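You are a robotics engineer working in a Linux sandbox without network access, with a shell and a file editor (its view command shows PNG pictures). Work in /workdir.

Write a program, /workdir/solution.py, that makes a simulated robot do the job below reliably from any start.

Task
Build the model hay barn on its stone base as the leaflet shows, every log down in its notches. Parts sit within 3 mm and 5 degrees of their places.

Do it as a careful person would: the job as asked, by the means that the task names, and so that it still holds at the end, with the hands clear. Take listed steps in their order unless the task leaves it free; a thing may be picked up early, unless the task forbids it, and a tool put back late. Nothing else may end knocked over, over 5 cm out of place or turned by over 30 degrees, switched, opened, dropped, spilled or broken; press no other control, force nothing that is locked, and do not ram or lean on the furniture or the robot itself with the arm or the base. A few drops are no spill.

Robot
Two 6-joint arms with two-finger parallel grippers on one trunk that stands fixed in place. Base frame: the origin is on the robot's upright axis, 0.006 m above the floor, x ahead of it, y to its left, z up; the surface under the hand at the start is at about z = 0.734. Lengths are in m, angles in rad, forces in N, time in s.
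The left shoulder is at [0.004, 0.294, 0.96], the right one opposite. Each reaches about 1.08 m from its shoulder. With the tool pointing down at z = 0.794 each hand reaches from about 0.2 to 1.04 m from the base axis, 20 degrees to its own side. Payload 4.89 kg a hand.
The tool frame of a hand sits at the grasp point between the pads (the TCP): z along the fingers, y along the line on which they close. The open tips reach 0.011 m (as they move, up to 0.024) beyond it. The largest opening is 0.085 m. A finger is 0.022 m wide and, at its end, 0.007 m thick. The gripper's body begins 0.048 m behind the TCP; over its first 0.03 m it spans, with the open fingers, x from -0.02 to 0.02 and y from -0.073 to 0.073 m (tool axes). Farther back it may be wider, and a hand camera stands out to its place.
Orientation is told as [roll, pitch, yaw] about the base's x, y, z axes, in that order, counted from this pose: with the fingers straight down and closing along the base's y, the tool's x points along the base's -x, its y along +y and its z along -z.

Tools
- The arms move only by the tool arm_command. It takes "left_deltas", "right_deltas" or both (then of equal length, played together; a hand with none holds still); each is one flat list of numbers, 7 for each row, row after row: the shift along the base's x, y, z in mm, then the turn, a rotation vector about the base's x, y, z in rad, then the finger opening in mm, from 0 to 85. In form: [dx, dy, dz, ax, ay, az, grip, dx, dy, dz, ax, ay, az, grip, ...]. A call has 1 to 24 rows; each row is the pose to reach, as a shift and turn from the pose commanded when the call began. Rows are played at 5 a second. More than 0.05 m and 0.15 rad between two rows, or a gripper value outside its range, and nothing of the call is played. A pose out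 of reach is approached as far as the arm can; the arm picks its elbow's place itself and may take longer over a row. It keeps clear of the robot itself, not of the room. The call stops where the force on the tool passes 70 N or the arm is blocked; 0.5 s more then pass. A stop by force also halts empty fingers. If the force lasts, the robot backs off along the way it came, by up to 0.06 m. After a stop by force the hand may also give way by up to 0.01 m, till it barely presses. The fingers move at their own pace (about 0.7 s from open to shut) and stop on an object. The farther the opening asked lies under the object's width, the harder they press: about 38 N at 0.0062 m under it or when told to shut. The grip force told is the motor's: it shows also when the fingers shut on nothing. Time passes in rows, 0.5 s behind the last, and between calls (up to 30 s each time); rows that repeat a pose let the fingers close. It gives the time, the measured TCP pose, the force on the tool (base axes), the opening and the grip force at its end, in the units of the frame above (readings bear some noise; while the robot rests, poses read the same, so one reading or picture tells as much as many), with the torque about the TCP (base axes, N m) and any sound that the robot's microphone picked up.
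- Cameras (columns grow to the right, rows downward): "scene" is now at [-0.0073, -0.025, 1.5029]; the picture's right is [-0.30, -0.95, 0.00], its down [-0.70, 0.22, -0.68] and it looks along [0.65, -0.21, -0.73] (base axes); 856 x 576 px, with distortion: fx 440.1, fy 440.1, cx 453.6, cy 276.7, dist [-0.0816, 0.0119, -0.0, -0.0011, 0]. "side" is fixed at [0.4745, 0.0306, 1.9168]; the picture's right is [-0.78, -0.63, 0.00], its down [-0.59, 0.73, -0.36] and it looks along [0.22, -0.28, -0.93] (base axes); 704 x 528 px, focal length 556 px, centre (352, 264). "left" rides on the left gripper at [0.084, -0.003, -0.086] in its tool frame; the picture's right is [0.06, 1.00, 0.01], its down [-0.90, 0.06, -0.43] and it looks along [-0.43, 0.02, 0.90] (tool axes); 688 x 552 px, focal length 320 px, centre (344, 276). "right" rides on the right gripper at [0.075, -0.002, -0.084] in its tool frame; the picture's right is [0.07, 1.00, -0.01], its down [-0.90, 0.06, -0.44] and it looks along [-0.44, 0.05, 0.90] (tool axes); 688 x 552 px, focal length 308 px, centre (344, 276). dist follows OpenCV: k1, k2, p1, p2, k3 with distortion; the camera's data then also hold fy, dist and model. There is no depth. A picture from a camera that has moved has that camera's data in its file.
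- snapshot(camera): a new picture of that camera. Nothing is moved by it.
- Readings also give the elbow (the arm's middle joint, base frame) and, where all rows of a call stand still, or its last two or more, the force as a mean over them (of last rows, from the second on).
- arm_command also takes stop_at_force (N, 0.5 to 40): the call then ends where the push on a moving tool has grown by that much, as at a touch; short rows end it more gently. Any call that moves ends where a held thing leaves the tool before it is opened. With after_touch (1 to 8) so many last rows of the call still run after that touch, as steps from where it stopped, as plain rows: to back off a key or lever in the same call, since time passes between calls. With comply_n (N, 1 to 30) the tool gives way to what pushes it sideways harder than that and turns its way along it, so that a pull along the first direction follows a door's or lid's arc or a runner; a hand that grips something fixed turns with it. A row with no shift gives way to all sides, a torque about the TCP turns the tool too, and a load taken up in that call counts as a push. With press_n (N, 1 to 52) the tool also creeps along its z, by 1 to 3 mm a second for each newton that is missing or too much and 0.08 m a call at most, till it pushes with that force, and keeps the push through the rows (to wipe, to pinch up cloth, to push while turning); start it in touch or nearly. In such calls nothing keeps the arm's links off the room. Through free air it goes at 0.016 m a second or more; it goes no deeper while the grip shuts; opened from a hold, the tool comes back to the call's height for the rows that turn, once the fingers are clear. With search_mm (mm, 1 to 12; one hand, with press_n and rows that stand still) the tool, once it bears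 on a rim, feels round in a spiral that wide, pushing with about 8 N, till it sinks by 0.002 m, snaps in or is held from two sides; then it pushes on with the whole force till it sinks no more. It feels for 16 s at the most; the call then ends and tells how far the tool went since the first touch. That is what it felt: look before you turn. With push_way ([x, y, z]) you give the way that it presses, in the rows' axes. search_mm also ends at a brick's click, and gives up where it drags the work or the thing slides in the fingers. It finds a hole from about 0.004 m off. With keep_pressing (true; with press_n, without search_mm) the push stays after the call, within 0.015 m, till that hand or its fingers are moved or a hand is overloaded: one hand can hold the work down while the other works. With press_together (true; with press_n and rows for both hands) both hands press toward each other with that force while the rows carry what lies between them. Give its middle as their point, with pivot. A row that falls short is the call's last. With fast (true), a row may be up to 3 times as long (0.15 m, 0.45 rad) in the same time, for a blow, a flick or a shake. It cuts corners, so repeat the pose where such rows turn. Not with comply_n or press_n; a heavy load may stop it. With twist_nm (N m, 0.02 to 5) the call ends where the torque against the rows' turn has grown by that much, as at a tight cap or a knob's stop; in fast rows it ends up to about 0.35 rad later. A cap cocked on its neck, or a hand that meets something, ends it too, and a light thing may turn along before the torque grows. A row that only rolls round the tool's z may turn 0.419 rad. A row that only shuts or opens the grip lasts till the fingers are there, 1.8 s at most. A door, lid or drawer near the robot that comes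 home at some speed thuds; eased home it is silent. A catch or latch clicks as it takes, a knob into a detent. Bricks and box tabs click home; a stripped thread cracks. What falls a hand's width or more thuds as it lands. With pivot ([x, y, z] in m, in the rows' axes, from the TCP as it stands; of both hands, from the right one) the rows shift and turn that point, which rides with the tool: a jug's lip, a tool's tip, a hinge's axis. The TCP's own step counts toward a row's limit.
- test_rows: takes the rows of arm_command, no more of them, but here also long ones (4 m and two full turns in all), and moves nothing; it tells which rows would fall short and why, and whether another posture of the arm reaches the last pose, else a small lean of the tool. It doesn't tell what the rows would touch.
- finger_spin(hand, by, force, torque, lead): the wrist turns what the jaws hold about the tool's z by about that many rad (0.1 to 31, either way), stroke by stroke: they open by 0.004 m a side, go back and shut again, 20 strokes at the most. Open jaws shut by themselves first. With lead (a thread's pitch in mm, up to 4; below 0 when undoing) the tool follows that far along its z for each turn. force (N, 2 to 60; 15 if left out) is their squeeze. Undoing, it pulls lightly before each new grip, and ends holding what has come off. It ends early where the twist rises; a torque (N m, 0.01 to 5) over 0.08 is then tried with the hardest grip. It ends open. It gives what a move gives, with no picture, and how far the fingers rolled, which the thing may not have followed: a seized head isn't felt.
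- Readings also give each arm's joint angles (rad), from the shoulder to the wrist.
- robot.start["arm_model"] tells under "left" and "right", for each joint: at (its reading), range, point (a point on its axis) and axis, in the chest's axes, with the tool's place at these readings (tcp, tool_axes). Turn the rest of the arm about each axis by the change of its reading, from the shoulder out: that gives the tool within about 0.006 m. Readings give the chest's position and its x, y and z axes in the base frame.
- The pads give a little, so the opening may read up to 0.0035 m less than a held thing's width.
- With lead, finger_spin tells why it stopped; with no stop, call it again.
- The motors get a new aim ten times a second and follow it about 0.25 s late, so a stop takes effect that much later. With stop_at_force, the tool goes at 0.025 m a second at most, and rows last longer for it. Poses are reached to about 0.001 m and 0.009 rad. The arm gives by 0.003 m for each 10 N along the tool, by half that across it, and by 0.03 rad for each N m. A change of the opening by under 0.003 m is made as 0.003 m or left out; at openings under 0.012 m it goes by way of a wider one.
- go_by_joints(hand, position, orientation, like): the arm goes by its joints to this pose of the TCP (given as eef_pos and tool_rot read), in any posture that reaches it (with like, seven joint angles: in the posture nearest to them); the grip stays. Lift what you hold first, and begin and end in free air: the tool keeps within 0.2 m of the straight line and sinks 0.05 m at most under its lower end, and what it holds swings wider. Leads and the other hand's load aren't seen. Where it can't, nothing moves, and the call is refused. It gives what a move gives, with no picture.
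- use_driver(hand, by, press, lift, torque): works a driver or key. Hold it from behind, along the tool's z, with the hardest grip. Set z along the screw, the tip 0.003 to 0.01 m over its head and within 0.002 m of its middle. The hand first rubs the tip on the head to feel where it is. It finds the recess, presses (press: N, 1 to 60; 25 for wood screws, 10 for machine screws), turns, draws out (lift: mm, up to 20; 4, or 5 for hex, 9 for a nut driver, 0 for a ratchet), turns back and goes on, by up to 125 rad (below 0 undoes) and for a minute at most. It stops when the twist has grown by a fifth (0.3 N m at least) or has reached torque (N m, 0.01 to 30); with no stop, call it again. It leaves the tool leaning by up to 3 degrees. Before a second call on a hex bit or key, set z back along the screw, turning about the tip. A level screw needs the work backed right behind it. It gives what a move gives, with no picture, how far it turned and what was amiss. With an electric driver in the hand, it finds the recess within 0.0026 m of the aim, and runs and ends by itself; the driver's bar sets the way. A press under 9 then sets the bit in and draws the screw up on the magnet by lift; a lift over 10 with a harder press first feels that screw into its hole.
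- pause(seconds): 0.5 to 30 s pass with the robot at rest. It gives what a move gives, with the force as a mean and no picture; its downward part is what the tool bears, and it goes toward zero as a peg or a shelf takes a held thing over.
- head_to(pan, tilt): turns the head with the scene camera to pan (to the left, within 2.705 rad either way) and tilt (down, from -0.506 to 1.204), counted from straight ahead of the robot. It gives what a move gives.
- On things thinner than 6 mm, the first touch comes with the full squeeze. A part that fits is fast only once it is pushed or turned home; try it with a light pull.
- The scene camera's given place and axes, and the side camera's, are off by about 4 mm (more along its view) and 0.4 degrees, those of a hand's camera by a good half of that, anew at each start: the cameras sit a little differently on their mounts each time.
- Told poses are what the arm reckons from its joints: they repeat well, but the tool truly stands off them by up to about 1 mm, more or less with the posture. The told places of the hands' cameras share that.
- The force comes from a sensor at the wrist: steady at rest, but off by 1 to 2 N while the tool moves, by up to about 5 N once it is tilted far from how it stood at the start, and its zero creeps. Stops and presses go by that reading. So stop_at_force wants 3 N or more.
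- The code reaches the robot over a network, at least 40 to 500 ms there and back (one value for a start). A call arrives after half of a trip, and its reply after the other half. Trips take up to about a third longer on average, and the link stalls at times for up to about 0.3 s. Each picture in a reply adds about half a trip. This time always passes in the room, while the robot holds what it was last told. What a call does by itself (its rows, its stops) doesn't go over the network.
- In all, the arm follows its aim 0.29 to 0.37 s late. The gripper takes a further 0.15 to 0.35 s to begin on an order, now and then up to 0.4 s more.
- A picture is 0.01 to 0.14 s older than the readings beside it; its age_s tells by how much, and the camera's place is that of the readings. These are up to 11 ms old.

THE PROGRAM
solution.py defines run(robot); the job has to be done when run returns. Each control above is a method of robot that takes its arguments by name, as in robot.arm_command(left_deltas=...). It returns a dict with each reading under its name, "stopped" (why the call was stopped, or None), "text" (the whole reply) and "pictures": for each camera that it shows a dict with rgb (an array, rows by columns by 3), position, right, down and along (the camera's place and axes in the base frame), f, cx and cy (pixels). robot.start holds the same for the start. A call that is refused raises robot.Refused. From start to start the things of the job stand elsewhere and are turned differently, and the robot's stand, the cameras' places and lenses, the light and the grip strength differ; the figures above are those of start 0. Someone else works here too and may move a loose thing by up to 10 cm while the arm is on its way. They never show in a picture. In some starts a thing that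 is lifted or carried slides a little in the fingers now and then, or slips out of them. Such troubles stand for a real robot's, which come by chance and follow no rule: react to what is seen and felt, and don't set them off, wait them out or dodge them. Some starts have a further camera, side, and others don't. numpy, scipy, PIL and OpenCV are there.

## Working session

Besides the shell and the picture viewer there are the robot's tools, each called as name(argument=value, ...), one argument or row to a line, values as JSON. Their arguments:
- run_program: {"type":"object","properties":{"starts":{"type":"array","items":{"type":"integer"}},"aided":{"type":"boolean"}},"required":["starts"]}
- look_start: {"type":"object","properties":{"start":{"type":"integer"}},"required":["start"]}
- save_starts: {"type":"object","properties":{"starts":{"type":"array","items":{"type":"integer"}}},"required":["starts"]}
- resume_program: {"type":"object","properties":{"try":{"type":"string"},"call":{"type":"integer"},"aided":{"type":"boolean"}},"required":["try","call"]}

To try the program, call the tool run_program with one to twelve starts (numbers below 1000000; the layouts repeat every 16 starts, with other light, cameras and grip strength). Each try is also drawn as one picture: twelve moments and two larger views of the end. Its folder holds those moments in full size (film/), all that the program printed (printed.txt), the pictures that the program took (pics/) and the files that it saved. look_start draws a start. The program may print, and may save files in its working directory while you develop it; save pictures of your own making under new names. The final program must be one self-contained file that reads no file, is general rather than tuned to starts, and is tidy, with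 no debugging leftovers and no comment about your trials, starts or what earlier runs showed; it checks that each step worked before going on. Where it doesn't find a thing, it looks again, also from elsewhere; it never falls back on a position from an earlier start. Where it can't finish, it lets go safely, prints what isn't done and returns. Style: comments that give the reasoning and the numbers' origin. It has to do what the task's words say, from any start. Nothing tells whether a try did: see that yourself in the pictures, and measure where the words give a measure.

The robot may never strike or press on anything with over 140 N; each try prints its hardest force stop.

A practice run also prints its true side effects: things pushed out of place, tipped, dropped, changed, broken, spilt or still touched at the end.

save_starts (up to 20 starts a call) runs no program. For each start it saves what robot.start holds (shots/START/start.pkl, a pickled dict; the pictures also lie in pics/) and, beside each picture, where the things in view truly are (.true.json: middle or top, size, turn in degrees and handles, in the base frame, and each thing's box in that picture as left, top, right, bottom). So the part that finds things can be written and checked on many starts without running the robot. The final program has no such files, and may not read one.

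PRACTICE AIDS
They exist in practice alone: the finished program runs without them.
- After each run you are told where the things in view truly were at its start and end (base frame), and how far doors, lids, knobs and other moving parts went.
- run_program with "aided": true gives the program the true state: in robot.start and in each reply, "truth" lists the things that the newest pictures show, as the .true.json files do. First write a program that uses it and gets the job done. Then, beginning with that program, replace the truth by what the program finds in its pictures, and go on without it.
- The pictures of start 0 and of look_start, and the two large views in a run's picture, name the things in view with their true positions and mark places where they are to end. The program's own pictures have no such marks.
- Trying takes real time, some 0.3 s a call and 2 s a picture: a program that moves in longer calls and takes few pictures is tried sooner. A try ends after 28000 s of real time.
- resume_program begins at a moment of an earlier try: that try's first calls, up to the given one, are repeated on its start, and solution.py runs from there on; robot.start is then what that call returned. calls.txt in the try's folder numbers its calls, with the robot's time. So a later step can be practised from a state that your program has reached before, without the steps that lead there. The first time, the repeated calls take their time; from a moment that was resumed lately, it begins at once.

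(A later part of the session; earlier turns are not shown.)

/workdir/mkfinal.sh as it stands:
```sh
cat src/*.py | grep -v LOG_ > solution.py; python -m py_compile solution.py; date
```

run_program(
  starts=[473,474,490,491,492,493,494,495],
)

```text
start 473: the program ran to its end; ended at 1059 s after 473 calls; force stops 0; side effects: none; picture: runs/037_start473/film.png
truly, at the start (base frame, m): barn base middle [0.641, -0.212, 0.755], turned 75.0 degrees; short log middle [0.662, -0.482, 0.749], turned -7.0 degrees; short log middle [0.879, -0.74, 0.749], turned 160.0 degrees; long log middle [0.792, -0.677, 0.749], turned 4.0 degrees; long log middle [0.867, -0.618, 0.749], turned -17.0 degrees; short log middle [0.841, -0.468, 0.749], turned -68.0 degrees; short log middle [0.613, -0.402, 0.749], turned -178.0 degrees; long log middle [0.644, -0.756, 0.749], turned 163.0 degrees; long log middle [0.717, 0.106, 0.749], turned -6.0 degrees; short log middle [0.747, 0.005, 0.749], turned -176.0 degrees; short log middle [0.767, 0.058, 0.749], turned -4.0 degrees; long log middle [0.693, -0.547, 0.749], turned -1.0 degrees; long log middle [0.556, -0.649, 0.749], turned -9.0 degrees; long log middle [0.745, -0.065, 0.749], turned -9.0 degrees; gable middle [0.796, 0.155, 0.761], turned -12.0 degrees; roof panel middle [0.991, 0.118, 0.748], turned -129.0 degrees
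truly, at the end (base frame, m): barn base middle [0.641, -0.212, 0.755], turned 75.0 degrees; short log middle [0.624, -0.276, 0.794], turned -15.0 degrees; short log middle [0.658, -0.149, 0.816], turned 165.0 degrees; long log middle [0.598, -0.201, 0.828], turned 75.0 degrees; long log middle [0.683, -0.224, 0.828], turned 75.0 degrees; short log middle [0.624, -0.276, 0.816], turned -15.0 degrees; short log middle [0.624, -0.276, 0.771], turned 165.0 degrees; long log middle [0.641, -0.213, 0.873], turned 75.0 degrees; long log middle [0.599, -0.201, 0.782], turned -105.0 degrees; short log middle [0.658, -0.149, 0.771], turned 165.0 degrees; short log middle [0.658, -0.149, 0.794], turned -15.0 degrees; long log middle [0.684, -0.224, 0.805], turned 75.0 degrees; long log middle [0.598, -0.201, 0.805], turned 75.0 degrees; long log middle [0.683, -0.224, 0.782], turned 75.0 degrees; gable middle [0.657, -0.149, 0.85], turned -15.0 degrees; roof panel middle [0.589, -0.198, 0.866], turned 75.0 degrees
a long log slipped out
a long log slipped out
a gable slipped out
a gable slipped out
a long log slipped out
a long log slipped out
a long log slipped out
a roof panel slipped out
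The barn is built.

start 474: the program ran to its end; ended at 894 s after 422 calls; force stops 0; side effects: none; picture: runs/037_start474/film.png
truly, at the start (base frame, m): barn base middle [0.612, 0.061, 0.747], turned 13.0 degrees; short log middle [0.998, -0.243, 0.742], turned -14.0 degrees; short log middle [0.533, -0.251, 0.742], turned 179.0 degrees; long log middle [0.773, -0.465, 0.742], turned -156.0 degrees; long log middle [0.852, -0.178, 0.742], turned -81.0 degrees; short log middle [0.665, 0.406, 0.742], turned 3.0 degrees; short log middle [0.72, -0.406, 0.742], turned 9.0 degrees; long log middle [0.711, -0.131, 0.742], turned -3.0 degrees; long log middle [1.033, -0.432, 0.742], turned 174.0 degrees; short log middle [0.696, -0.179, 0.742], turned -9.0 degrees; short log middle [0.687, 0.225, 0.742], turned 180.0 degrees; long log middle [0.673, 0.338, 0.742], turned 9.0 degrees; long log middle [0.689, 0.271, 0.742], turned -1.0 degrees; long log middle [0.738, -0.299, 0.742], turned -163.0 degrees; gable middle [0.513, 0.302, 0.753], turned 78.0 degrees; roof panel middle [0.883, 0.397, 0.741], turned 92.0 degrees
truly, at the end (base frame, m): barn base middle [0.612, 0.061, 0.747], turned 13.0 degrees; short log middle [0.676, 0.075, 0.808], turned 103.0 degrees; short log middle [0.547, 0.046, 0.786], turned 102.0 degrees; long log middle [0.603, 0.104, 0.82], turned -168.0 degrees; long log middle [0.622, 0.018, 0.82], turned 12.0 degrees; short log middle [0.676, 0.075, 0.786], turned -78.0 degrees; short log middle [0.548, 0.046, 0.808], turned 103.0 degrees; long log middle [0.622, 0.018, 0.774], turned 13.0 degrees; long log middle [0.612, 0.061, 0.865], turned 13.0 degrees; short log middle [0.548, 0.046, 0.763],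 turned -78.0 degrees; short log middle [0.677, 0.075, 0.763], turned 102.0 degrees; long log middle [0.602, 0.103, 0.797], turned 13.0 degrees; long log middle [0.603, 0.104, 0.774], turned 13.0 degrees; long log middle [0.621, 0.018, 0.797], turned -167.0 degrees; gable middle [0.548, 0.047, 0.842], turned -78.0 degrees; roof panel middle [0.6, 0.113, 0.858], turned 12.0 degrees
the right arm didn't get through
the left arm didn't get through
a long log slipped out
a roof panel slipped out
The barn is built.

start 490: the program ran to its end; ended at 1112 s after 489 calls; force stops 0; side effects: none; picture: runs/037_start490/film.png
truly, at the start (base frame, m): barn base middle [0.612, 0.061, 0.747], turned 13.0 degrees; short log middle [0.998, -0.243, 0.742], turned -14.0 degrees; short log middle [0.533, -0.251, 0.742], turned 179.0 degrees; long log middle [0.773, -0.465, 0.742], turned -156.0 degrees; long log middle [0.852, -0.178, 0.742], turned -81.0 degrees; short log middle [0.665, 0.406, 0.742], turned 3.0 degrees; short log middle [0.72, -0.406, 0.742], turned 9.0 degrees; long log middle [0.711, -0.131, 0.742], turned -3.0 degrees; long log middle [1.033, -0.432, 0.742], turned 174.0 degrees; short log middle [0.696, -0.179, 0.742], turned -9.0 degrees; short log middle [0.687, 0.225, 0.742], turned 180.0 degrees; long log middle [0.673, 0.338, 0.742], turned 9.0 degrees; long log middle [0.689, 0.271, 0.742], turned -1.0 degrees; long log middle [0.738, -0.299, 0.742], turned -163.0 degrees; gable middle [0.513, 0.302, 0.753], turned 78.0 degrees; roof panel middle [0.883, 0.397, 0.741], turned 92.0 degrees
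truly, at the end (base frame, m): barn base middle [0.612, 0.061, 0.747], turned 13.0 degrees; short log middle [0.677, 0.077, 0.808], turned -78.0 degrees; short log middle [0.548, 0.048, 0.786], turned 103.0 degrees; long log middle [0.603, 0.105, 0.82], turned -168.0 degrees; long log middle [0.622, 0.019, 0.82], turned 12.0 degrees; short log middle [0.677, 0.077, 0.786], turned -77.0 degrees; short log middle [0.548, 0.048, 0.808], turned 102.0 degrees; long log middle [0.622, 0.019, 0.774], turned 13.0 degrees; long log middle [0.612, 0.061, 0.865], turned -168.0 degrees; short log middle [0.548, 0.047, 0.763], turned -77.0 degrees; short log middle [0.676, 0.076, 0.763], turned 103.0 degrees; long log middle [0.603, 0.106, 0.797], turned 12.0 degrees; long log middle [0.602, 0.105, 0.774], turned 13.0 degrees; long log middle [0.622, 0.02, 0.797], turned -168.0 degrees; gable middle [0.548, 0.047, 0.842], turned 102.0 degrees; roof panel middle [0.6, 0.113, 0.858], turned 12.0 degrees
a short log slipped out
a gable slipped out
a long log slipped out
a long log slipped out
a long log slipped out
a roof panel slipped out
a roof panel slipped out
The barn is built.

start 491: the program ran to its end; ended at 896 s after 423 calls; force stops 0; side effects: none; picture: runs/037_start491/film.png
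truly, at the start (base frame, m): barn base middle [0.654, -0.172, 0.759], turned -179.0 degrees; short log middle [0.984, -0.525, 0.754], turned 13.0 degrees; short log middle [0.777, -0.593, 0.754], turned -34.0 degrees; long log middle [0.777, -0.381, 0.754], turned 20.0 degrees; long log middle [0.81, -0.297, 0.754], turned 0.0 degrees; short log middle [0.691, 0.078, 0.754], turned -170.0 degrees; short log middle [0.619, -0.648, 0.754], turned 96.0 degrees; long log middle [1.059, -0.375, 0.754], turned -179.0 degrees; long log middle [0.744, 0.204, 0.754], turned 9.0 degrees; short log middle [0.964, -0.607, 0.754], turned 20.0 degrees; short log middle [0.682, 0.019, 0.754], turned 0.0 degrees; long log middle [0.699, 0.131, 0.754], turned 9.0 degrees; long log middle [1.041, -0.453, 0.754], turned 1.0 degrees; long log middle [0.76, -0.482, 0.754], turned -156.0 degrees; gable middle [0.749, 0.283, 0.765], turned 23.0 degrees; roof panel middle [0.966, 0.283, 0.753], turned -105.0 degrees
truly, at the end (base frame, m): barn base middle [0.654, -0.172, 0.759], turned -179.0 degrees; short log middle [0.72, -0.171, 0.82], turned 91.0 degrees; short log middle [0.72, -0.171, 0.798], turned 91.0 degrees; long log middle [0.654, -0.216, 0.809], turned 1.0 degrees; long log middle [0.654, -0.216, 0.786], turned 1.0 degrees; short log middle [0.72, -0.17, 0.775], turned 91.0 degrees; short log middle [0.588, -0.172, 0.798], turned -89.0 degrees; long log middle [0.653, -0.171, 0.877], turned -179.0 degrees; long log middle [0.653, -0.128, 0.809], turned 1.0 degrees; short log middle [0.587, -0.173, 0.82], turned 91.0 degrees; short log middle [0.588, -0.172, 0.775], turned -89.0 degrees; long log middle [0.653, -0.127, 0.786], turned 1.0 degrees; long log middle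 [0.653, -0.128, 0.832], turned 1.0 degrees; long log middle [0.654, -0.216, 0.832], turned -179.0 degrees; gable middle [0.588, -0.172, 0.854], turned -90.0 degrees; roof panel middle [0.654, -0.225, 0.87], turned -179.0 degrees
the short log doesn't lie as it did
a long log slipped out
a roof panel slipped out
a roof panel slipped out
a roof panel slipped out
a roof panel slipped out
The barn is built.

start 492: the program ran to its end; ended at 1098 s after 469 calls; force stops 0; side effects: none; picture: runs/037_start492/film.png
truly, at the start (base frame, m): barn base middle [0.768, -0.139, 0.749], turned -105.0 degrees; short log middle [0.894, -0.574, 0.743], turned 69.0 degrees; short log middle [0.773, 0.056, 0.743], turned 178.0 degrees; long log middle [1.025, -0.42, 0.743], turned -29.0 degrees; long log middle [0.692, -0.37, 0.743], turned 165.0 degrees; short log middle [0.686, 0.125, 0.743], turned 26.0 degrees; short log middle [0.569, -0.494, 0.743], turned 25.0 degrees; long log middle [0.688, -0.31, 0.743], turned -13.0 degrees; long log middle [0.831, 0.2, 0.743], turned -8.0 degrees; short log middle [0.918, -0.459, 0.743], turned 5.0 degrees; short log middle [0.722, -0.467, 0.743], turned -10.0 degrees; long log middle [0.823, 0.367, 0.743], turned -180.0 degrees; long log middle [1.09, -0.543, 0.743], turned -151.0 degrees; long log middle [0.715, -0.556, 0.743], turned 177.0 degrees; gable middle [0.882, 0.242, 0.754], turned -5.0 degrees; roof panel middle [0.973, 0.038, 0.742], turned -91.0 degrees
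truly, at the end (base frame, m): barn base middle [0.768, -0.139, 0.749], turned -105.0 degrees; short log middle [0.785, -0.075, 0.81], turned -16.0 degrees; short log middle [0.785, -0.075, 0.765], turned 165.0 degrees; long log middle [0.81, -0.151, 0.822], turned 75.0 degrees; long log middle [0.81, -0.15, 0.776], turned -105.0 degrees; short log middle [0.785, -0.075, 0.788], turned -15.0 degrees; short log middle [0.75, -0.202, 0.81], turned -16.0 degrees; long log middle [0.725, -0.127, 0.776], turned 75.0 degrees; long log middle [0.725, -0.126, 0.799], turned -106.0 degrees; short log middle [0.75, -0.202, 0.788], turned -15.0 degrees; short log middle [0.75, -0.203, 0.765], turned -15.0 degrees; long log middle [0.725, -0.127, 0.822], turned 75.0 degrees; long log middle [0.768, -0.139, 0.867], turned -105.0 degrees; long log middle [0.809, -0.15, 0.799], turned -106.0 degrees; gable middle [0.786, -0.076, 0.844], turned -16.0 degrees; roof panel middle [0.82, -0.152, 0.86], turned 75.0 degrees
the short log is 2.5 mm off its place
a gable slipped out
the right arm didn't get through
a long log slipped out
a roof panel slipped out
The barn is built.

start 493: the program ran to its end; ended at 850 s after 411 calls; force stops 0; side effects: none; picture: runs/037_start493/film.png
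truly, at the start (base frame, m): barn base middle [0.656, -0.274, 0.763], turned -5.0 degrees; short log middle [0.843, -0.522, 0.758], turned 50.0 degrees; short log middle [0.724, 0.074, 0.758], turned 3.0 degrees; long log middle [0.648, -0.629, 0.758], turned 8.0 degrees; long log middle [0.661, -0.502, 0.758], turned -18.0 degrees; short log middle [0.65, -0.565, 0.758], turned 2.0 degrees; short log middle [0.559, -0.736, 0.758], turned -132.0 degrees; long log middle [0.589, -0.407, 0.758], turned -16.0 degrees; long log middle [0.829, -0.749, 0.758], turned 148.0 degrees; short log middle [0.937, -0.7, 0.758], turned -86.0 degrees; short log middle [0.712, -0.855, 0.758], turned 3.0 degrees; long log middle [0.709, -0.007, 0.758], turned -10.0 degrees; long log middle [0.714, -0.05, 0.758], turned -11.0 degrees; long log middle [0.745, -0.138, 0.758], turned -11.0 degrees; gable middle [0.747, 0.144, 0.769], turned -12.0 degrees; roof panel middle [0.969, 0.021, 0.757], turned -41.0 degrees
truly, at the end (base frame, m): barn base middle [0.656, -0.274, 0.763], turned -5.0 degrees; short log middle [0.721, -0.28, 0.802], turned 85.0 degrees; short log middle [0.59, -0.268, 0.78], turned -95.0 degrees; long log middle [0.652, -0.318, 0.836], turned -5.0 degrees; long log middle [0.652, -0.318, 0.814], turned -5.0 degrees; short log middle [0.722, -0.28, 0.78], turned 85.0 degrees; short log middle [0.59, -0.268, 0.802], turned 85.0 degrees; long log middle [0.652, -0.318, 0.791], turned -5.0 degrees; long log middle [0.655, -0.273, 0.881], turned 175.0 degrees; short log middle [0.59, -0.268, 0.825], turned 85.0 degrees; short log middle [0.721, -0.279, 0.825], turned 85.0 degrees; long log middle [0.659, -0.23, 0.836], turned -5.0 degrees; long log middle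 [0.659, -0.23, 0.814], turned -5.0 degrees; long log middle [0.66, -0.23, 0.791], turned -5.0 degrees; gable middle [0.589, -0.268, 0.859], turned -95.0 degrees; roof panel middle [0.651, -0.327, 0.875], turned -5.0 degrees
the fingers didn't get hold of the short log
a gable slipped out
a gable slipped out
a roof panel slipped out
The barn is built.

start 494: the program ran to its end; ended at 873 s after 447 calls; force stops 0; side effects: none; picture: runs/037_start494/film.png
truly, at the start (base frame, m): barn base middle [0.603, -0.153, 0.755], turned 3.0 degrees; short log middle [0.691, 0.137, 0.75], turned 9.0 degrees; short log middle [0.739, -0.437, 0.75], turned -16.0 degrees; long log middle [0.512, -0.51, 0.75], turned -5.0 degrees; long log middle [0.702, -0.362, 0.75], turned -18.0 degrees; short log middle [0.855, -0.644, 0.75], turned 87.0 degrees; short log middle [0.706, -0.576, 0.75], turned -16.0 degrees; long log middle [0.724, -0.296, 0.75], turned -8.0 degrees; long log middle [0.688, 0.182, 0.75], turned 4.0 degrees; short log middle [0.931, -0.376, 0.75], turned -10.0 degrees; short log middle [0.715, -0.501, 0.75], turned -2.0 degrees; long log middle [0.909, -0.527, 0.75], turned 167.0 degrees; long log middle [0.716, 0.069, 0.75], turned 9.0 degrees; long log middle [0.721, -0.004, 0.75], turned -2.0 degrees; gable middle [0.695, 0.284, 0.761], turned -19.0 degrees; roof panel middle [0.905, 0.134, 0.749], turned -105.0 degrees
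truly, at the end (base frame, m): barn base middle [0.603, -0.153, 0.755], turned 3.0 degrees; short log middle [0.669, -0.15, 0.771], turned -87.0 degrees; short log middle [0.537, -0.156, 0.771], turned 93.0 degrees; long log middle [0.605, -0.198, 0.828], turned 2.0 degrees; long log middle [0.605, -0.198, 0.805], turned 2.0 degrees; short log middle [0.537, -0.157, 0.817], turned -88.0 degrees; short log middle [0.669, -0.151, 0.817], turned 92.0 degrees; long log middle [0.605, -0.198, 0.783], turned 3.0 degrees; long log middle [0.602, -0.11, 0.828], turned 2.0 degrees; short log middle [0.669, -0.151, 0.794], turned 93.0 degrees; short log middle [0.537, -0.157, 0.794], turned 93.0 degrees; long log middle [0.603, -0.154, 0.873], turned -178.0 degrees; long log middle [0.602, -0.11, 0.805], turned 2.0 degrees; long log middle [0.601, -0.11, 0.783], turned 3.0 degrees; gable middle [0.537, -0.156, 0.851], turned -88.0 degrees; roof panel middle [0.606, -0.207, 0.867], turned 2.0 degrees
a gable slipped out
the gable is 2.5 mm off its place
a gable slipped out
a long log slipped out
the roof panel doesn't lie as it did
The barn is built.

start 495: the program ran to its end; ended at 1071 s after 453 calls; force stops 0; side effects: none; picture: runs/037_start495/film.png
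truly, at the start (base frame, m): barn base middle [0.812, -0.164, 0.764], turned -102.0 degrees; short log middle [0.794, -0.709, 0.759], turned 81.0 degrees; short log middle [0.692, -0.689, 0.759], turned 79.0 degrees; long log middle [0.703, -0.516, 0.759], turned -168.0 degrees; long log middle [0.719, -0.414, 0.759], turned -5.0 degrees; short log middle [0.838, -0.385, 0.759], turned 170.0 degrees; short log middle [0.798, -0.583, 0.759], turned -25.0 degrees; long log middle [0.942, -0.681, 0.759], turned 69.0 degrees; long log middle [0.974, -0.55, 0.759], turned 173.0 degrees; short log middle [1.025, -0.461, 0.759], turned -21.0 degrees; short log middle [0.706, 0.087, 0.759], turned -16.0 degrees; long log middle [0.935, 0.347, 0.759], turned -179.0 degrees; long log middle [0.758, 0.021, 0.759], turned 0.0 degrees; long log middle [0.64, -0.116, 0.759], turned 64.0 degrees; gable middle [0.793, 0.157, 0.77], turned -8.0 degrees; roof panel middle [1.05, 0.137, 0.758], turned 157.0 degrees
truly, at the end (base frame, m): barn base middle [0.812, -0.164, 0.764], turned -102.0 degrees; short log middle [0.798, -0.228, 0.826], turned 168.0 degrees; short log middle [0.827, -0.099, 0.803], turned 168.0 degrees; long log middle [0.856, -0.173, 0.815], turned -102.0 degrees; long log middle [0.769, -0.155, 0.815], turned 78.0 degrees; short log middle [0.798, -0.228, 0.781], turned 168.0 degrees; short log middle [0.799, -0.228, 0.803], turned -12.0 degrees; long log middle [0.812, -0.164, 0.882], turned 77.0 degrees; long log middle [0.855, -0.173, 0.837], turned -102.0 degrees; short log middle [0.826, -0.099, 0.826], turned -12.0 degrees; short log middle [0.826, -0.099, 0.781], turned -12.0 degrees; long log middle [0.769, -0.154, 0.837], turned 78.0 degrees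; long log middle [0.855, -0.173, 0.792], turned 78.0 degrees; long log middle [0.77, -0.154, 0.792], turned 78.0 degrees; gable middle [0.826, -0.099, 0.86], turned -12.0 degrees; roof panel middle [0.864, -0.175, 0.876], turned -102.0 degrees
a gable slipped out
a long log slipped out
a long log slipped out
a roof panel slipped out
a roof panel slipped out
The barn is built.
```

```bash
cd /workdir/runs && cat ../dev/sum.sh; sh ../dev/sum.sh 037*; cd .. && sh mkfinal.sh && python dev/unused.py; awk 'length>120' solution.py; grep -n "LOG_\|desc(\|open(\|pickle\|truth\|\.reply\|\.params\|\.force" solution.py; wc solution.py; python -m pyflakes solution.py 2>&1 | head; ls runs/037_start474 runs/030_start437
```

```text
for r in "$@"; do echo "$r: $(grep -c '!!' /workdir/runs/$r/log.txt) notes; done max $(grep '^  done' /workdir/runs/$r/log.txt | awk '{print $NF}' | sort -n | tail -3 | xargs); top $(grep '^  top' /workdir/runs/$r/log.txt | tail -3 | awk '{print substr($3,1,1) $4 "/" $5}' | xargs)"; done
037_start473: 9 notes; done max 1.1 1.1 1.6; top T0.87/0.8 T0.82/0.9 T0.78/1.0
037_start474: 5 notes; done max 1.3 1.3 1.4; top T0.82/0.6 T0.8/0.6 T0.84/0.9
037_start490: 8 notes; done max 1.3 1.5 1.5; top T0.84/0.6 T0.79/0.7 T0.84/1.1
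037_start491: 7 notes; done max 1.0 1.1 1.1; top T0.89/0.9 T0.74/0.8 T0.82/1.3
037_start492: 6 notes; done max 1.5 1.9 2.5; top T0.83/0.9 T0.82/1.2 T0.82/1.9
037_start493: 5 notes; done max 1.3 1.4 1.6; top T0.87/1.5 T0.81/1.7 T0.78/1.5
037_start494: 6 notes; done max 1.8 2.1 2.5; top T0.89/1.4 T0.82/1.0 T0.82/1.2
037_start495: 6 notes; done max 1.1 1.1 1.4; top T0.87/0.2 T0.85/0.6 T0.9/0.9
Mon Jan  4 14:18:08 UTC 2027
unused globals ['run']
unused attrs set()
unused local hides {'eye'}
  2079  13931 108440 solution.py
python3.13: No module named pyflakes
runs/030_start437:
calls.txt
film
film.png
log.txt
pics
printed.txt
solution.py
views00.pkl
views01.pkl
views02.pkl
views03.pkl
views04.pkl
views05.pkl
views06.pkl
views07.pkl
views08.pkl
views09.pkl
views10.pkl
views11.pkl

runs/037_start474:
calls.txt
film
film.png
log.txt
pics
printed.txt
solution.py
views00.pkl
views01.pkl
views02.pkl
views03.pkl
views04.pkl
views05.pkl
views06.pkl
views07.pkl
views08.pkl
views09.pkl
views10.pkl
views11.pkl
views12.pkl
views13.pkl
```

View /workdir/runs/037_start490/film.png

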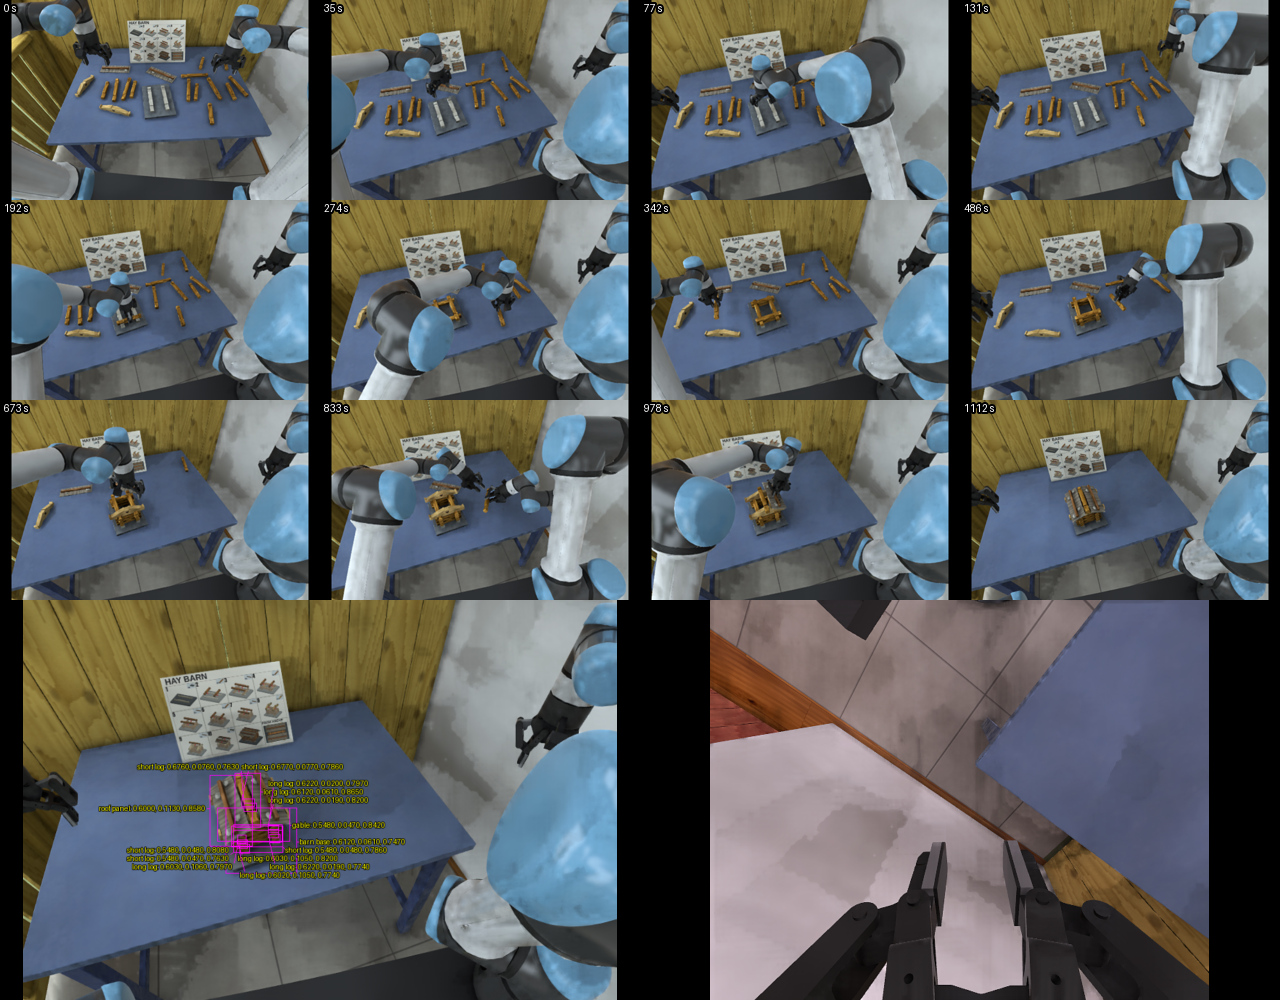

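run_program(
  starts=[500,501,502,503,504,505,506,507,508,509],
)

```text
start 500: the program ran to its end; ended at 748 s after 370 calls; force stops 0; side effects: none; picture: runs/038_start500/film.png
truly, at the start (base frame, m): barn base middle [0.699, -0.225, 0.749], turned 12.0 degrees; short log middle [0.539, -0.451, 0.744], turned 72.0 degrees; short log middle [0.745, -0.762, 0.744], turned -20.0 degrees; long log middle [0.758, -0.493, 0.744], turned 0.0 degrees; long log middle [0.738, 0.006, 0.744], turned 7.0 degrees; short log middle [0.883, -0.612, 0.744], turned 8.0 degrees; short log middle [0.904, -0.548, 0.744], turned 10.0 degrees; long log middle [0.892, -0.408, 0.744], turned -17.0 degrees; long log middle [0.655, -0.637, 0.744], turned 11.0 degrees; short log middle [1.014, -0.697, 0.744], turned 105.0 degrees; short log middle [0.707, -0.56, 0.744], turned 8.0 degrees; long log middle [0.764, 0.058, 0.744], turned 0.0 degrees; long log middle [0.772, 0.102, 0.744], turned -4.0 degrees; long log middle [0.82, -0.042, 0.744], turned 4.0 degrees; gable middle [0.798, 0.212, 0.755], turned -8.0 degrees; roof panel middle [1.012, 0.096, 0.743], turned -26.0 degrees
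truly, at the end (base frame, m): barn base middle [0.699, -0.225, 0.749], turned 12.0 degrees; short log middle [0.635, -0.238, 0.766], turned 102.0 degrees; short log middle [0.635, -0.238, 0.788], turned -78.0 degrees; long log middle [0.708, -0.268, 0.8], turned 12.0 degrees; long log middle [0.69, -0.181, 0.8], turned 12.0 degrees; short log middle [0.764, -0.211, 0.811], turned -78.0 degrees; short log middle [0.635, -0.238, 0.811], turned -78.0 degrees; long log middle [0.708, -0.267, 0.777], turned 12.0 degrees; long log middle [0.699, -0.224, 0.867], turned 12.0 degrees; short log middle [0.764, -0.211, 0.788], turned 102.0 degrees; short log middle [0.764, -0.211, 0.766], turned -78.0 degrees; long log middle [0.691, -0.181, 0.822], turned 12.0 degrees; long log middle [0.709, -0.267, 0.822], turned 12.0 degrees; long log middle [0.69, -0.181, 0.777], turned 12.0 degrees; gable middle [0.635, -0.237, 0.845], turned -78.0 degrees; roof panel middle [0.688, -0.172, 0.861], turned 12.0 degrees
a short log slipped out
the fingers didn't get hold of the roof panel
The barn is built.

start 501: the program ran to its end; ended at 811 s after 348 calls; force stops 0; side effects: none; picture: runs/038_start501/film.png
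truly, at the start (base frame, m): barn base middle [0.848, -0.06, 0.753], turned -86.0 degrees; short log middle [0.823, 0.112, 0.748], turned -163.0 degrees; short log middle [0.743, -0.509, 0.748], turned 65.0 degrees; long log middle [0.676, 0.019, 0.748], turned -73.0 degrees; long log middle [0.765, -0.258, 0.748], turned 1.0 degrees; short log middle [1.07, -0.456, 0.748], turned 9.0 degrees; short log middle [0.945, -0.42, 0.748], turned 106.0 degrees; long log middle [0.791, -0.342, 0.748], turned -9.0 degrees; long log middle [0.841, 0.253, 0.748], turned -8.0 degrees; short log middle [0.831, 0.211, 0.748], turned 173.0 degrees; short log middle [0.895, -0.612, 0.748], turned -170.0 degrees; long log middle [0.866, 0.443, 0.748], turned -168.0 degrees; long log middle [0.781, -0.409, 0.748], turned 1.0 degrees; long log middle [1.089, -0.514, 0.748], turned -176.0 degrees; gable middle [0.848, 0.31, 0.759], turned -4.0 degrees; roof panel middle [1.09, 0.338, 0.747], turned -122.0 degrees
truly, at the end (base frame, m): barn base middle [0.848, -0.06, 0.753], turned -86.0 degrees; short log middle [0.844, 0.005, 0.769], turned -176.0 degrees; short log middle [0.851, -0.126, 0.792], turned 4.0 degrees; long log middle [0.803, -0.063, 0.78], turned -86.0 degrees; long log middle [0.891, -0.058, 0.78], turned 94.0 degrees; short log middle [0.843, 0.005, 0.814], turned 3.0 degrees; short log middle [0.852, -0.127, 0.769], turned -176.0 degrees; long log middle [0.803, -0.063, 0.803], turned 94.0 degrees; long log middle [0.803, -0.064, 0.826], turned -87.0 degrees; short log middle [0.843, 0.006, 0.792], turned -176.0 degrees; short log middle [0.851, -0.127, 0.814], turned -177.0 degrees; long log middle [0.891, -0.058, 0.826], turned 93.0 degrees; long log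 middle [0.891, -0.058, 0.803], turned 93.0 degrees; long log middle [0.846, -0.06, 0.871], turned -86.0 degrees; gable middle [0.843, 0.005, 0.848], turned 3.0 degrees; roof panel middle [0.793, -0.064, 0.864], turned 93.0 degrees
The barn is built.

start 502: the program ran to its end; ended at 817 s after 389 calls; force stops 0; side effects: none; picture: runs/038_start502/film.png
truly, at the start (base frame, m): barn base middle [0.71, -0.114, 0.749], turned -85.0 degrees; short log middle [0.757, 0.055, 0.744], turned 179.0 degrees; short log middle [0.609, -0.572, 0.744], turned 24.0 degrees; long log middle [0.632, -0.404, 0.744], turned -9.0 degrees; long log middle [0.803, -0.654, 0.744], turned -175.0 degrees; short log middle [0.884, -0.538, 0.744], turned -1.0 degrees; short log middle [0.952, -0.382, 0.744], turned -2.0 degrees; long log middle [0.713, -0.281, 0.744], turned -6.0 degrees; long log middle [0.75, 0.205, 0.744], turned -179.0 degrees; short log middle [0.922, -0.474, 0.744], turned -19.0 degrees; short log middle [0.621, -0.444, 0.744], turned -9.0 degrees; long log middle [0.833, 0.144, 0.744], turned -6.0 degrees; long log middle [0.747, 0.099, 0.744], turned -4.0 degrees; long log middle [0.721, -0.329, 0.744], turned 177.0 degrees; gable middle [0.695, 0.28, 0.755], turned 13.0 degrees; roof panel middle [1.037, 0.217, 0.743], turned 91.0 degrees
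truly, at the end (base frame, m): barn base middle [0.71, -0.114, 0.749], turned -85.0 degrees; short log middle [0.704, -0.048, 0.766], turned -175.0 degrees; short log middle [0.716, -0.18, 0.811], turned 5.0 degrees; long log middle [0.667, -0.118, 0.822], turned 95.0 degrees; long log middle [0.711, -0.114, 0.867], turned -86.0 degrees; short log middle [0.705, -0.049, 0.788], turned 4.0 degrees; short log middle [0.715, -0.18, 0.766], turned 5.0 degrees; long log middle [0.666, -0.118, 0.777], turned 95.0 degrees; long log middle [0.754, -0.111, 0.822], turned 95.0 degrees; short log middle [0.715, -0.18, 0.788], turned 5.0 degrees; short log middle [0.705, -0.049, 0.811], turned 5.0 degrees; long log middle [0.754, -0.111, 0.8], turned -85.0 degrees; long log middle [0.754, -0.111, 0.777], turned -85.0 degrees; long log middle [0.666, -0.118, 0.8], turned -85.0 degrees; gable middle [0.705, -0.048, 0.845], turned 4.0 degrees; roof panel middle [0.657, -0.119, 0.861], turned -86.0 degrees
a short log slipped out
a long log slipped out
The barn is built.

start 503: the program ran to its end; ended at 818 s after 411 calls; force stops 0; side effects: none; picture: runs/038_start503/film.png
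truly, at the start (base frame, m): barn base middle [0.598, -0.173, 0.766], turned -18.0 degrees; short log middle [1.018, -0.519, 0.761], turned 180.0 degrees; short log middle [0.741, -0.007, 0.761], turned -179.0 degrees; long log middle [0.966, -0.468, 0.761], turned 10.0 degrees; long log middle [0.724, -0.37, 0.761], turned 10.0 degrees; short log middle [0.694, 0.176, 0.761], turned -166.0 degrees; short log middle [0.726, 0.11, 0.761], turned 7.0 degrees; long log middle [0.741, -0.311, 0.761], turned 15.0 degrees; long log middle [0.883, -0.634, 0.761], turned 180.0 degrees; short log middle [0.659, -0.434, 0.761], turned -5.0 degrees; short log middle [0.728, -0.478, 0.761], turned 4.0 degrees; long log middle [0.732, -0.532, 0.761], turned -168.0 degrees; long log middle [0.711, 0.059, 0.761], turned 13.0 degrees; long log middle [0.828, -0.581, 0.761], turned 179.0 degrees; gable middle [0.597, 0.233, 0.772], turned -1.0 degrees; roof panel middle [0.928, 0.184, 0.76], turned 34.0 degrees
truly, at the end (base frame, m): barn base middle [0.641, -0.149, 0.766], turned -18.0 degrees; short log middle [0.704, -0.169, 0.828], turned -108.0 degrees; short log middle [0.579, -0.129, 0.782], turned -108.0 degrees; long log middle [0.641, -0.148, 0.884], turned -18.0 degrees; long log middle [0.628, -0.19, 0.816], turned -18.0 degrees; short log middle [0.579, -0.129, 0.828], turned -108.0 degrees; short log middle [0.579, -0.129, 0.805], turned 72.0 degrees; long log middle [0.628, -0.19, 0.794], turned -18.0 degrees; long log middle [0.628, -0.191, 0.839], turned 162.0 degrees; short log middle [0.705, -0.169, 0.782], turned 72.0 degrees; short log middle [0.704, -0.169, 0.805], turned 72.0 degrees; long log middle [0.655, -0.107, 0.839], turned 162.0 degrees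; long log middle [0.655, -0.107, 0.794], turned -18.0 degrees; long log middle [0.655, -0.107, 0.816], turned 162.0 degrees; gable middle [0.578, -0.128, 0.862], turned 72.0 degrees; roof panel middle [0.625, -0.199, 0.878], turned -18.0 degrees
the barn doesn't look as it should
a long log slipped out
the long log needs another grasp
the long log doesn't lie as it did
The barn is built.

start 504: the program ran to its end; ended at 872 s after 350 calls; force stops 0; side effects: none; picture: runs/038_start504/film.png
truly, at the start (base frame, m): barn base middle [0.7, -0.203, 0.754], turned -154.0 degrees; short log middle [0.964, -0.623, 0.749], turned -147.0 degrees; short log middle [0.932, -0.492, 0.749], turned 168.0 degrees; long log middle [0.594, -0.667, 0.749], turned -179.0 degrees; long log middle [0.722, -0.414, 0.749], turned 14.0 degrees; short log middle [0.604, -0.606, 0.749], turned 175.0 degrees; short log middle [0.67, 0.035, 0.749], turned 1.0 degrees; long log middle [0.826, -0.338, 0.749], turned -2.0 degrees; long log middle [0.651, 0.141, 0.749], turned 3.0 degrees; short log middle [0.753, -0.497, 0.749], turned -172.0 degrees; short log middle [0.673, -0.559, 0.749], turned -16.0 degrees; long log middle [0.767, -0.67, 0.749], turned 60.0 degrees; long log middle [0.67, 0.089, 0.749], turned -175.0 degrees; long log middle [0.727, -0.045, 0.749], turned 9.0 degrees; gable middle [0.73, 0.331, 0.76], turned -167.0 degrees; roof panel middle [1.022, 0.129, 0.748], turned -162.0 degrees
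truly, at the end (base frame, m): barn base middle [0.7, -0.203, 0.754], turned -154.0 degrees; short log middle [0.759, -0.175, 0.816], turned 116.0 degrees; short log middle [0.759, -0.175, 0.793], turned 116.0 degrees; long log middle [0.719, -0.243, 0.827], turned -155.0 degrees; long log middle [0.719, -0.243, 0.804], turned 25.0 degrees; short log middle [0.64, -0.232, 0.816], turned -64.0 degrees; short log middle [0.64, -0.231, 0.77], turned -64.0 degrees; long log middle [0.719, -0.243, 0.782], turned 25.0 degrees; long log middle [0.681, -0.164, 0.827], turned 25.0 degrees; short log middle [0.759, -0.174, 0.77], turned 116.0 degrees; short log middle [0.64, -0.231, 0.793], turned -64.0 degrees; long log middle [0.7, -0.203, 0.872], turned -154.0 degrees; long log middle [0.681, -0.163, 0.804], turned -155.0 degrees; long log middle [0.681, -0.163, 0.782], turned 25.0 degrees; gable middle [0.759, -0.175, 0.85], turned 116.0 degrees; roof panel middle [0.676, -0.155, 0.866], turned -154.0 degrees
a short log slipped out
The barn is built.

start 505: the program ran to its end; ended at 703 s after 330 calls; force stops 0; side effects: none; picture: runs/038_start505/film.png
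truly, at the start (base frame, m): barn base middle [0.641, -0.212, 0.755], turned 75.0 degrees; short log middle [0.662, -0.482, 0.749], turned -7.0 degrees; short log middle [0.879, -0.74, 0.749], turned 160.0 degrees; long log middle [0.792, -0.677, 0.749], turned 4.0 degrees; long log middle [0.867, -0.618, 0.749], turned -17.0 degrees; short log middle [0.841, -0.468, 0.749], turned -68.0 degrees; short log middle [0.613, -0.402, 0.749], turned -178.0 degrees; long log middle [0.644, -0.756, 0.749], turned 163.0 degrees; long log middle [0.717, 0.106, 0.749], turned -6.0 degrees; short log middle [0.747, 0.005, 0.749], turned -176.0 degrees; short log middle [0.767, 0.058, 0.749], turned -4.0 degrees; long log middle [0.693, -0.547, 0.749], turned -1.0 degrees; long log middle [0.556, -0.649, 0.749], turned -9.0 degrees; long log middle [0.745, -0.065, 0.749], turned -9.0 degrees; gable middle [0.796, 0.155, 0.761], turned -12.0 degrees; roof panel middle [0.991, 0.118, 0.748], turned -129.0 degrees
truly, at the end (base frame, m): barn base middle [0.641, -0.212, 0.755], turned 75.0 degrees; short log middle [0.624, -0.276, 0.794], turned -15.0 degrees; short log middle [0.658, -0.149, 0.816], turned 165.0 degrees; long log middle [0.598, -0.201, 0.828], turned 75.0 degrees; long log middle [0.683, -0.224, 0.828], turned 75.0 degrees; short log middle [0.623, -0.276, 0.816], turned -15.0 degrees; short log middle [0.624, -0.276, 0.771], turned 165.0 degrees; long log middle [0.64, -0.213, 0.873], turned -105.0 degrees; long log middle [0.599, -0.201, 0.782], turned -105.0 degrees; short log middle [0.658, -0.149, 0.771], turned 165.0 degrees; short log middle [0.659, -0.148, 0.794], turned -15.0 degrees; long log middle [0.684, -0.224, 0.805], turned 75.0 degrees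; long log middle [0.599, -0.201, 0.805], turned 75.0 degrees; long log middle [0.684, -0.224, 0.782], turned 75.0 degrees; gable middle [0.658, -0.149, 0.85], turned -15.0 degrees; roof panel middle [0.589, -0.198, 0.866], turned 75.0 degrees
The barn is built.

start 506: the program ran to its end; ended at 659 s after 335 calls; force stops 0; side effects: none; picture: runs/038_start506/film.png
truly, at the start (base frame, m): barn base middle [0.612, 0.061, 0.747], turned 13.0 degrees; short log middle [0.998, -0.243, 0.742], turned -14.0 degrees; short log middle [0.533, -0.251, 0.742], turned 179.0 degrees; long log middle [0.773, -0.465, 0.742], turned -156.0 degrees; long log middle [0.852, -0.178, 0.742], turned -81.0 degrees; short log middle [0.665, 0.406, 0.742], turned 3.0 degrees; short log middle [0.72, -0.406, 0.742], turned 9.0 degrees; long log middle [0.711, -0.131, 0.742], turned -3.0 degrees; long log middle [1.033, -0.432, 0.742], turned 174.0 degrees; short log middle [0.696, -0.179, 0.742], turned -9.0 degrees; short log middle [0.687, 0.225, 0.742], turned 180.0 degrees; long log middle [0.673, 0.338, 0.742], turned 9.0 degrees; long log middle [0.689, 0.271, 0.742], turned -1.0 degrees; long log middle [0.738, -0.299, 0.742], turned -163.0 degrees; gable middle [0.513, 0.302, 0.753], turned 78.0 degrees; roof panel middle [0.883, 0.397, 0.741], turned 92.0 degrees
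truly, at the end (base frame, m): barn base middle [0.612, 0.061, 0.747], turned 13.0 degrees; short log middle [0.677, 0.075, 0.808], turned 103.0 degrees; short log middle [0.548, 0.047, 0.786], turned 103.0 degrees; long log middle [0.602, 0.103, 0.82], turned -167.0 degrees; long log middle [0.622, 0.018, 0.82], turned 13.0 degrees; short log middle [0.677, 0.075, 0.786], turned -77.0 degrees; short log middle [0.548, 0.046, 0.808], turned 103.0 degrees; long log middle [0.622, 0.018, 0.774], turned 13.0 degrees; long log middle [0.613, 0.06, 0.865], turned -167.0 degrees; short log middle [0.548, 0.046, 0.763], turned -78.0 degrees; short log middle [0.677, 0.075, 0.763], turned 102.0 degrees; long log middle [0.603, 0.104, 0.797], turned 13.0 degrees; long log middle [0.603, 0.104, 0.774], turned 13.0 degrees; long log middle [0.622, 0.018, 0.797], turned -167.0 degrees; gable middle [0.548, 0.045, 0.842], turned 103.0 degrees; roof panel middle [0.601, 0.112, 0.858], turned 13.0 degrees
a long log slipped out
The barn is built.

start 507: the program ran to its end; ended at 791 s after 334 calls; force stops 0; side effects: none; picture: runs/038_start507/film.png
truly, at the start (base frame, m): barn base middle [0.654, -0.172, 0.759], turned -179.0 degrees; short log middle [0.984, -0.525, 0.754], turned 13.0 degrees; short log middle [0.778, -0.593, 0.754], turned -34.0 degrees; long log middle [0.777, -0.381, 0.754], turned 20.0 degrees; long log middle [0.81, -0.296, 0.754], turned 0.0 degrees; short log middle [0.691, 0.079, 0.754], turned -170.0 degrees; short log middle [0.619, -0.648, 0.754], turned 96.0 degrees; long log middle [1.059, -0.375, 0.754], turned -179.0 degrees; long log middle [0.744, 0.205, 0.754], turned 9.0 degrees; short log middle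 [0.964, -0.607, 0.754], turned 20.0 degrees; short log middle [0.682, 0.019, 0.754], turned 0.0 degrees; long log middle [0.699, 0.131, 0.754], turned 10.0 degrees; long log middle [1.041, -0.452, 0.754], turned 1.0 degrees; long log middle [0.76, -0.482, 0.754], turned -156.0 degrees; gable middle [0.749, 0.283, 0.765], turned 23.0 degrees; roof panel middle [0.966, 0.284, 0.753], turned -105.0 degrees
truly, at the end (base frame, m): barn base middle [0.654, -0.172, 0.759], turned -179.0 degrees; short log middle [0.72, -0.17, 0.82], turned 91.0 degrees; short log middle [0.72, -0.171, 0.798], turned 91.0 degrees; long log middle [0.655, -0.216, 0.809], turned 1.0 degrees; long log middle [0.654, -0.215, 0.786], turned 1.0 degrees; short log middle [0.588, -0.172, 0.775], turned 91.0 degrees; short log middle [0.588, -0.173, 0.798], turned -89.0 degrees; long log middle [0.654, -0.171, 0.877], turned -179.0 degrees; long log middle [0.653, -0.128, 0.809], turned 1.0 degrees; short log middle [0.588, -0.172, 0.82], turned 91.0 degrees; short log middle [0.72, -0.17, 0.775], turned -89.0 degrees; long log middle [0.653, -0.127, 0.786], turned 1.0 degrees; long log middle [0.653, -0.127, 0.832], turned 1.0 degrees; long log middle [0.655, -0.215, 0.832], turned -179.0 degrees; gable middle [0.588, -0.172, 0.854], turned -89.0 degrees; roof panel middle [0.654, -0.224, 0.871], turned -179.0 degrees
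the roof panel is 2.8 mm off its place
The barn is built.

start 508: the program ran to its end; ended at 1745 s after 971 calls; force stops 0; side effects: none; picture: runs/038_start508/film.png
truly, at the start (base frame, m): barn base middle [0.768, -0.139, 0.749], turned -105.0 degrees; short log middle [0.894, -0.574, 0.743], turned 69.0 degrees; short log middle [0.773, 0.056, 0.743], turned 178.0 degrees; long log middle [1.025, -0.42, 0.743], turned -29.0 degrees; long log middle [0.692, -0.37, 0.743], turned 165.0 degrees; short log middle [0.686, 0.125, 0.743], turned 26.0 degrees; short log middle [0.569, -0.494, 0.743], turned 25.0 degrees; long log middle [0.688, -0.31, 0.743], turned -13.0 degrees; long log middle [0.831, 0.2, 0.743], turned -8.0 degrees; short log middle [0.918, -0.459, 0.743], turned 5.0 degrees; short log middle [0.722, -0.467, 0.743], turned -10.0 degrees; long log middle [0.823, 0.367, 0.743], turned -180.0 degrees; long log middle [1.09, -0.543, 0.743], turned -151.0 degrees; long log middle [0.715, -0.556, 0.743], turned 177.0 degrees; gable middle [0.882, 0.242, 0.754], turned -5.0 degrees; roof panel middle [0.973, 0.038, 0.742], turned -91.0 degrees
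truly, at the end (base frame, m): barn base middle [0.768, -0.139, 0.749], turned -105.0 degrees; short log middle [0.894, -0.574, 0.743], turned 69.0 degrees; short log middle [0.785, -0.075, 0.765], turned 165.0 degrees; long log middle [1.025, -0.42, 0.743], turned -29.0 degrees; long log middle [0.692, -0.37, 0.743], turned 165.0 degrees; short log middle [0.686, 0.125, 0.743], turned 26.0 degrees; short log middle [0.569, -0.494, 0.743], turned 25.0 degrees; long log middle [0.688, -0.31, 0.743], turned -13.0 degrees; long log middle [0.831, 0.2, 0.743], turned -8.0 degrees; short log middle [0.918, -0.459, 0.743], turned 5.0 degrees; short log middle [0.722, -0.467, 0.743], turned -10.0 degrees; long log middle [0.823, 0.367, 0.743], turned -180.0 degrees; long log middle [1.09, -0.543, 0.743], turned -151.0 degrees; long log middle [0.715, -0.556, 0.743], turned 177.0 degrees; gable middle [0.882, 0.242, 0.754], turned -5.0 degrees; roof panel middle [0.973, 0.038, 0.742], turned -91.0 degrees
 didn't get hold of the short log
the fingers didn't get hold of the short log
the fingers didn't get hold of the short log
the fingers didn't get hold of the short log
the fingers didn't get hold of the short log
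the fingers didn't get hold of the short log
the fingers didn't get hold of the short log
the fingers didn't get hold of the short log
the fingers didn't get hold of the short log
the fingers didn't get hold of the short log
the fingers didn't get hold of the short log
the fingers didn't get hold of the short log
the fingers didn't get hold of the short log
the fingers didn't get hold of the short log
the fingers didn't get hold of the short log
the fingers didn't get hold of the short log
the fingers didn't get hold of the short log
the fingers didn't get hold of the short log
the fingers didn't get hold of the short log
the fingers didn't get hold of the short log
the fingers didn't get hold of the short log
the fingers didn't get hold of the short log
the fingers didn't get hold of the short log
the fingers didn't get hold of the short log
the fingers didn't get hold of the short log
the fingers didn't get hold of the short log
the fingers didn't get hold of the short log
the fingers didn't get hold of the short log
the fingers didn't get hold of the short log
the fingers didn't get hold of the short log
the fingers didn't get hold of the short log
the fingers didn't get hold of the short log
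the fingers didn't get hold of the short log
the fingers didn't get hold of the short log
the fingers didn't get hold of the short log
the fingers didn't get hold of the short log
the fingers didn't get hold of the short log
the fingers didn't get hold of the short log
the fingers didn't get hold of the short log
the fingers didn't get hold of the short log
the fingers didn't get hold of the short log
the fingers didn't get hold of the short log
the fingers didn't get hold of the short log
the fingers didn't get hold of the short log
the fingers didn't get hold of the short log
the fingers didn't get hold of the short log
the fingers didn't get hold of the short log
the fingers didn't get hold of the short log
the fingers didn't get hold of the short log
the fingers didn't get hold of the short log
the fingers didn't get hold of the short log
the fingers didn't get hold of the short log
the fingers didn't get hold of the short log
the fingers didn't get hold of the short log
Not in place on the barn: 5 x short log, 7 x long log, 2 x gable, 2 x roof panel

start 509: the program ran to its end; ended at 773 s after 404 calls; force stops 0; side effects: none; picture: runs/038_start509/film.png
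truly, at the start (base frame, m): barn base middle [0.656, -0.274, 0.763], turned -5.0 degrees; short log middle [0.843, -0.522, 0.758], turned 50.0 degrees; short log middle [0.724, 0.074, 0.758], turned 3.0 degrees; long log middle [0.648, -0.629, 0.758], turned 8.0 degrees; long log middle [0.661, -0.502, 0.758], turned -18.0 degrees; short log middle [0.65, -0.565, 0.758], turned 2.0 degrees; short log middle [0.559, -0.736, 0.758], turned -132.0 degrees; long log middle [0.589, -0.407, 0.758], turned -16.0 degrees; long log middle [0.829, -0.749, 0.758], turned 148.0 degrees; short log middle [0.937, -0.7, 0.758], turned -86.0 degrees; short log middle [0.712, -0.855, 0.758], turned 3.0 degrees; long log middle [0.709, -0.007, 0.758], turned -10.0 degrees; long log middle [0.714, -0.05, 0.758], turned -11.0 degrees; long log middle [0.745, -0.138, 0.758], turned -11.0 degrees; gable middle [0.747, 0.145, 0.769], turned -12.0 degrees; roof panel middle [0.969, 0.021, 0.757], turned -41.0 degrees
truly, at the end (base frame, m): barn base middle [0.656, -0.274, 0.763], turned -5.0 degrees; short log middle [0.721, -0.28, 0.802], turned 85.0 degrees; short log middle [0.59, -0.268, 0.78], turned -95.0 degrees; long log middle [0.652, -0.318, 0.814], turned -5.0 degrees; long log middle [0.652, -0.318, 0.791], turned -5.0 degrees; short log middle [0.721, -0.28, 0.78], turned 85.0 degrees; short log middle [0.59, -0.268, 0.802], turned 85.0 degrees; long log middle [0.656, -0.274, 0.881], turned -5.0 degrees; long log middle [0.651, -0.318, 0.836], turned 174.0 degrees; short log middle [0.59, -0.268, 0.825], turned 85.0 degrees; short log middle [0.721, -0.28, 0.825], turned 85.0 degrees; long log middle [0.659, -0.231, 0.836], turned -5.0 degrees; long log middle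 [0.66, -0.23, 0.814], turned -5.0 degrees; long log middle [0.659, -0.23, 0.791], turned -5.0 degrees; gable middle [0.59, -0.268, 0.859], turned -96.0 degrees; roof panel middle [0.651, -0.328, 0.875], turned -5.0 degrees
the long log needs another grasp
the short log is 2.3 mm off its place
The barn is built.
```

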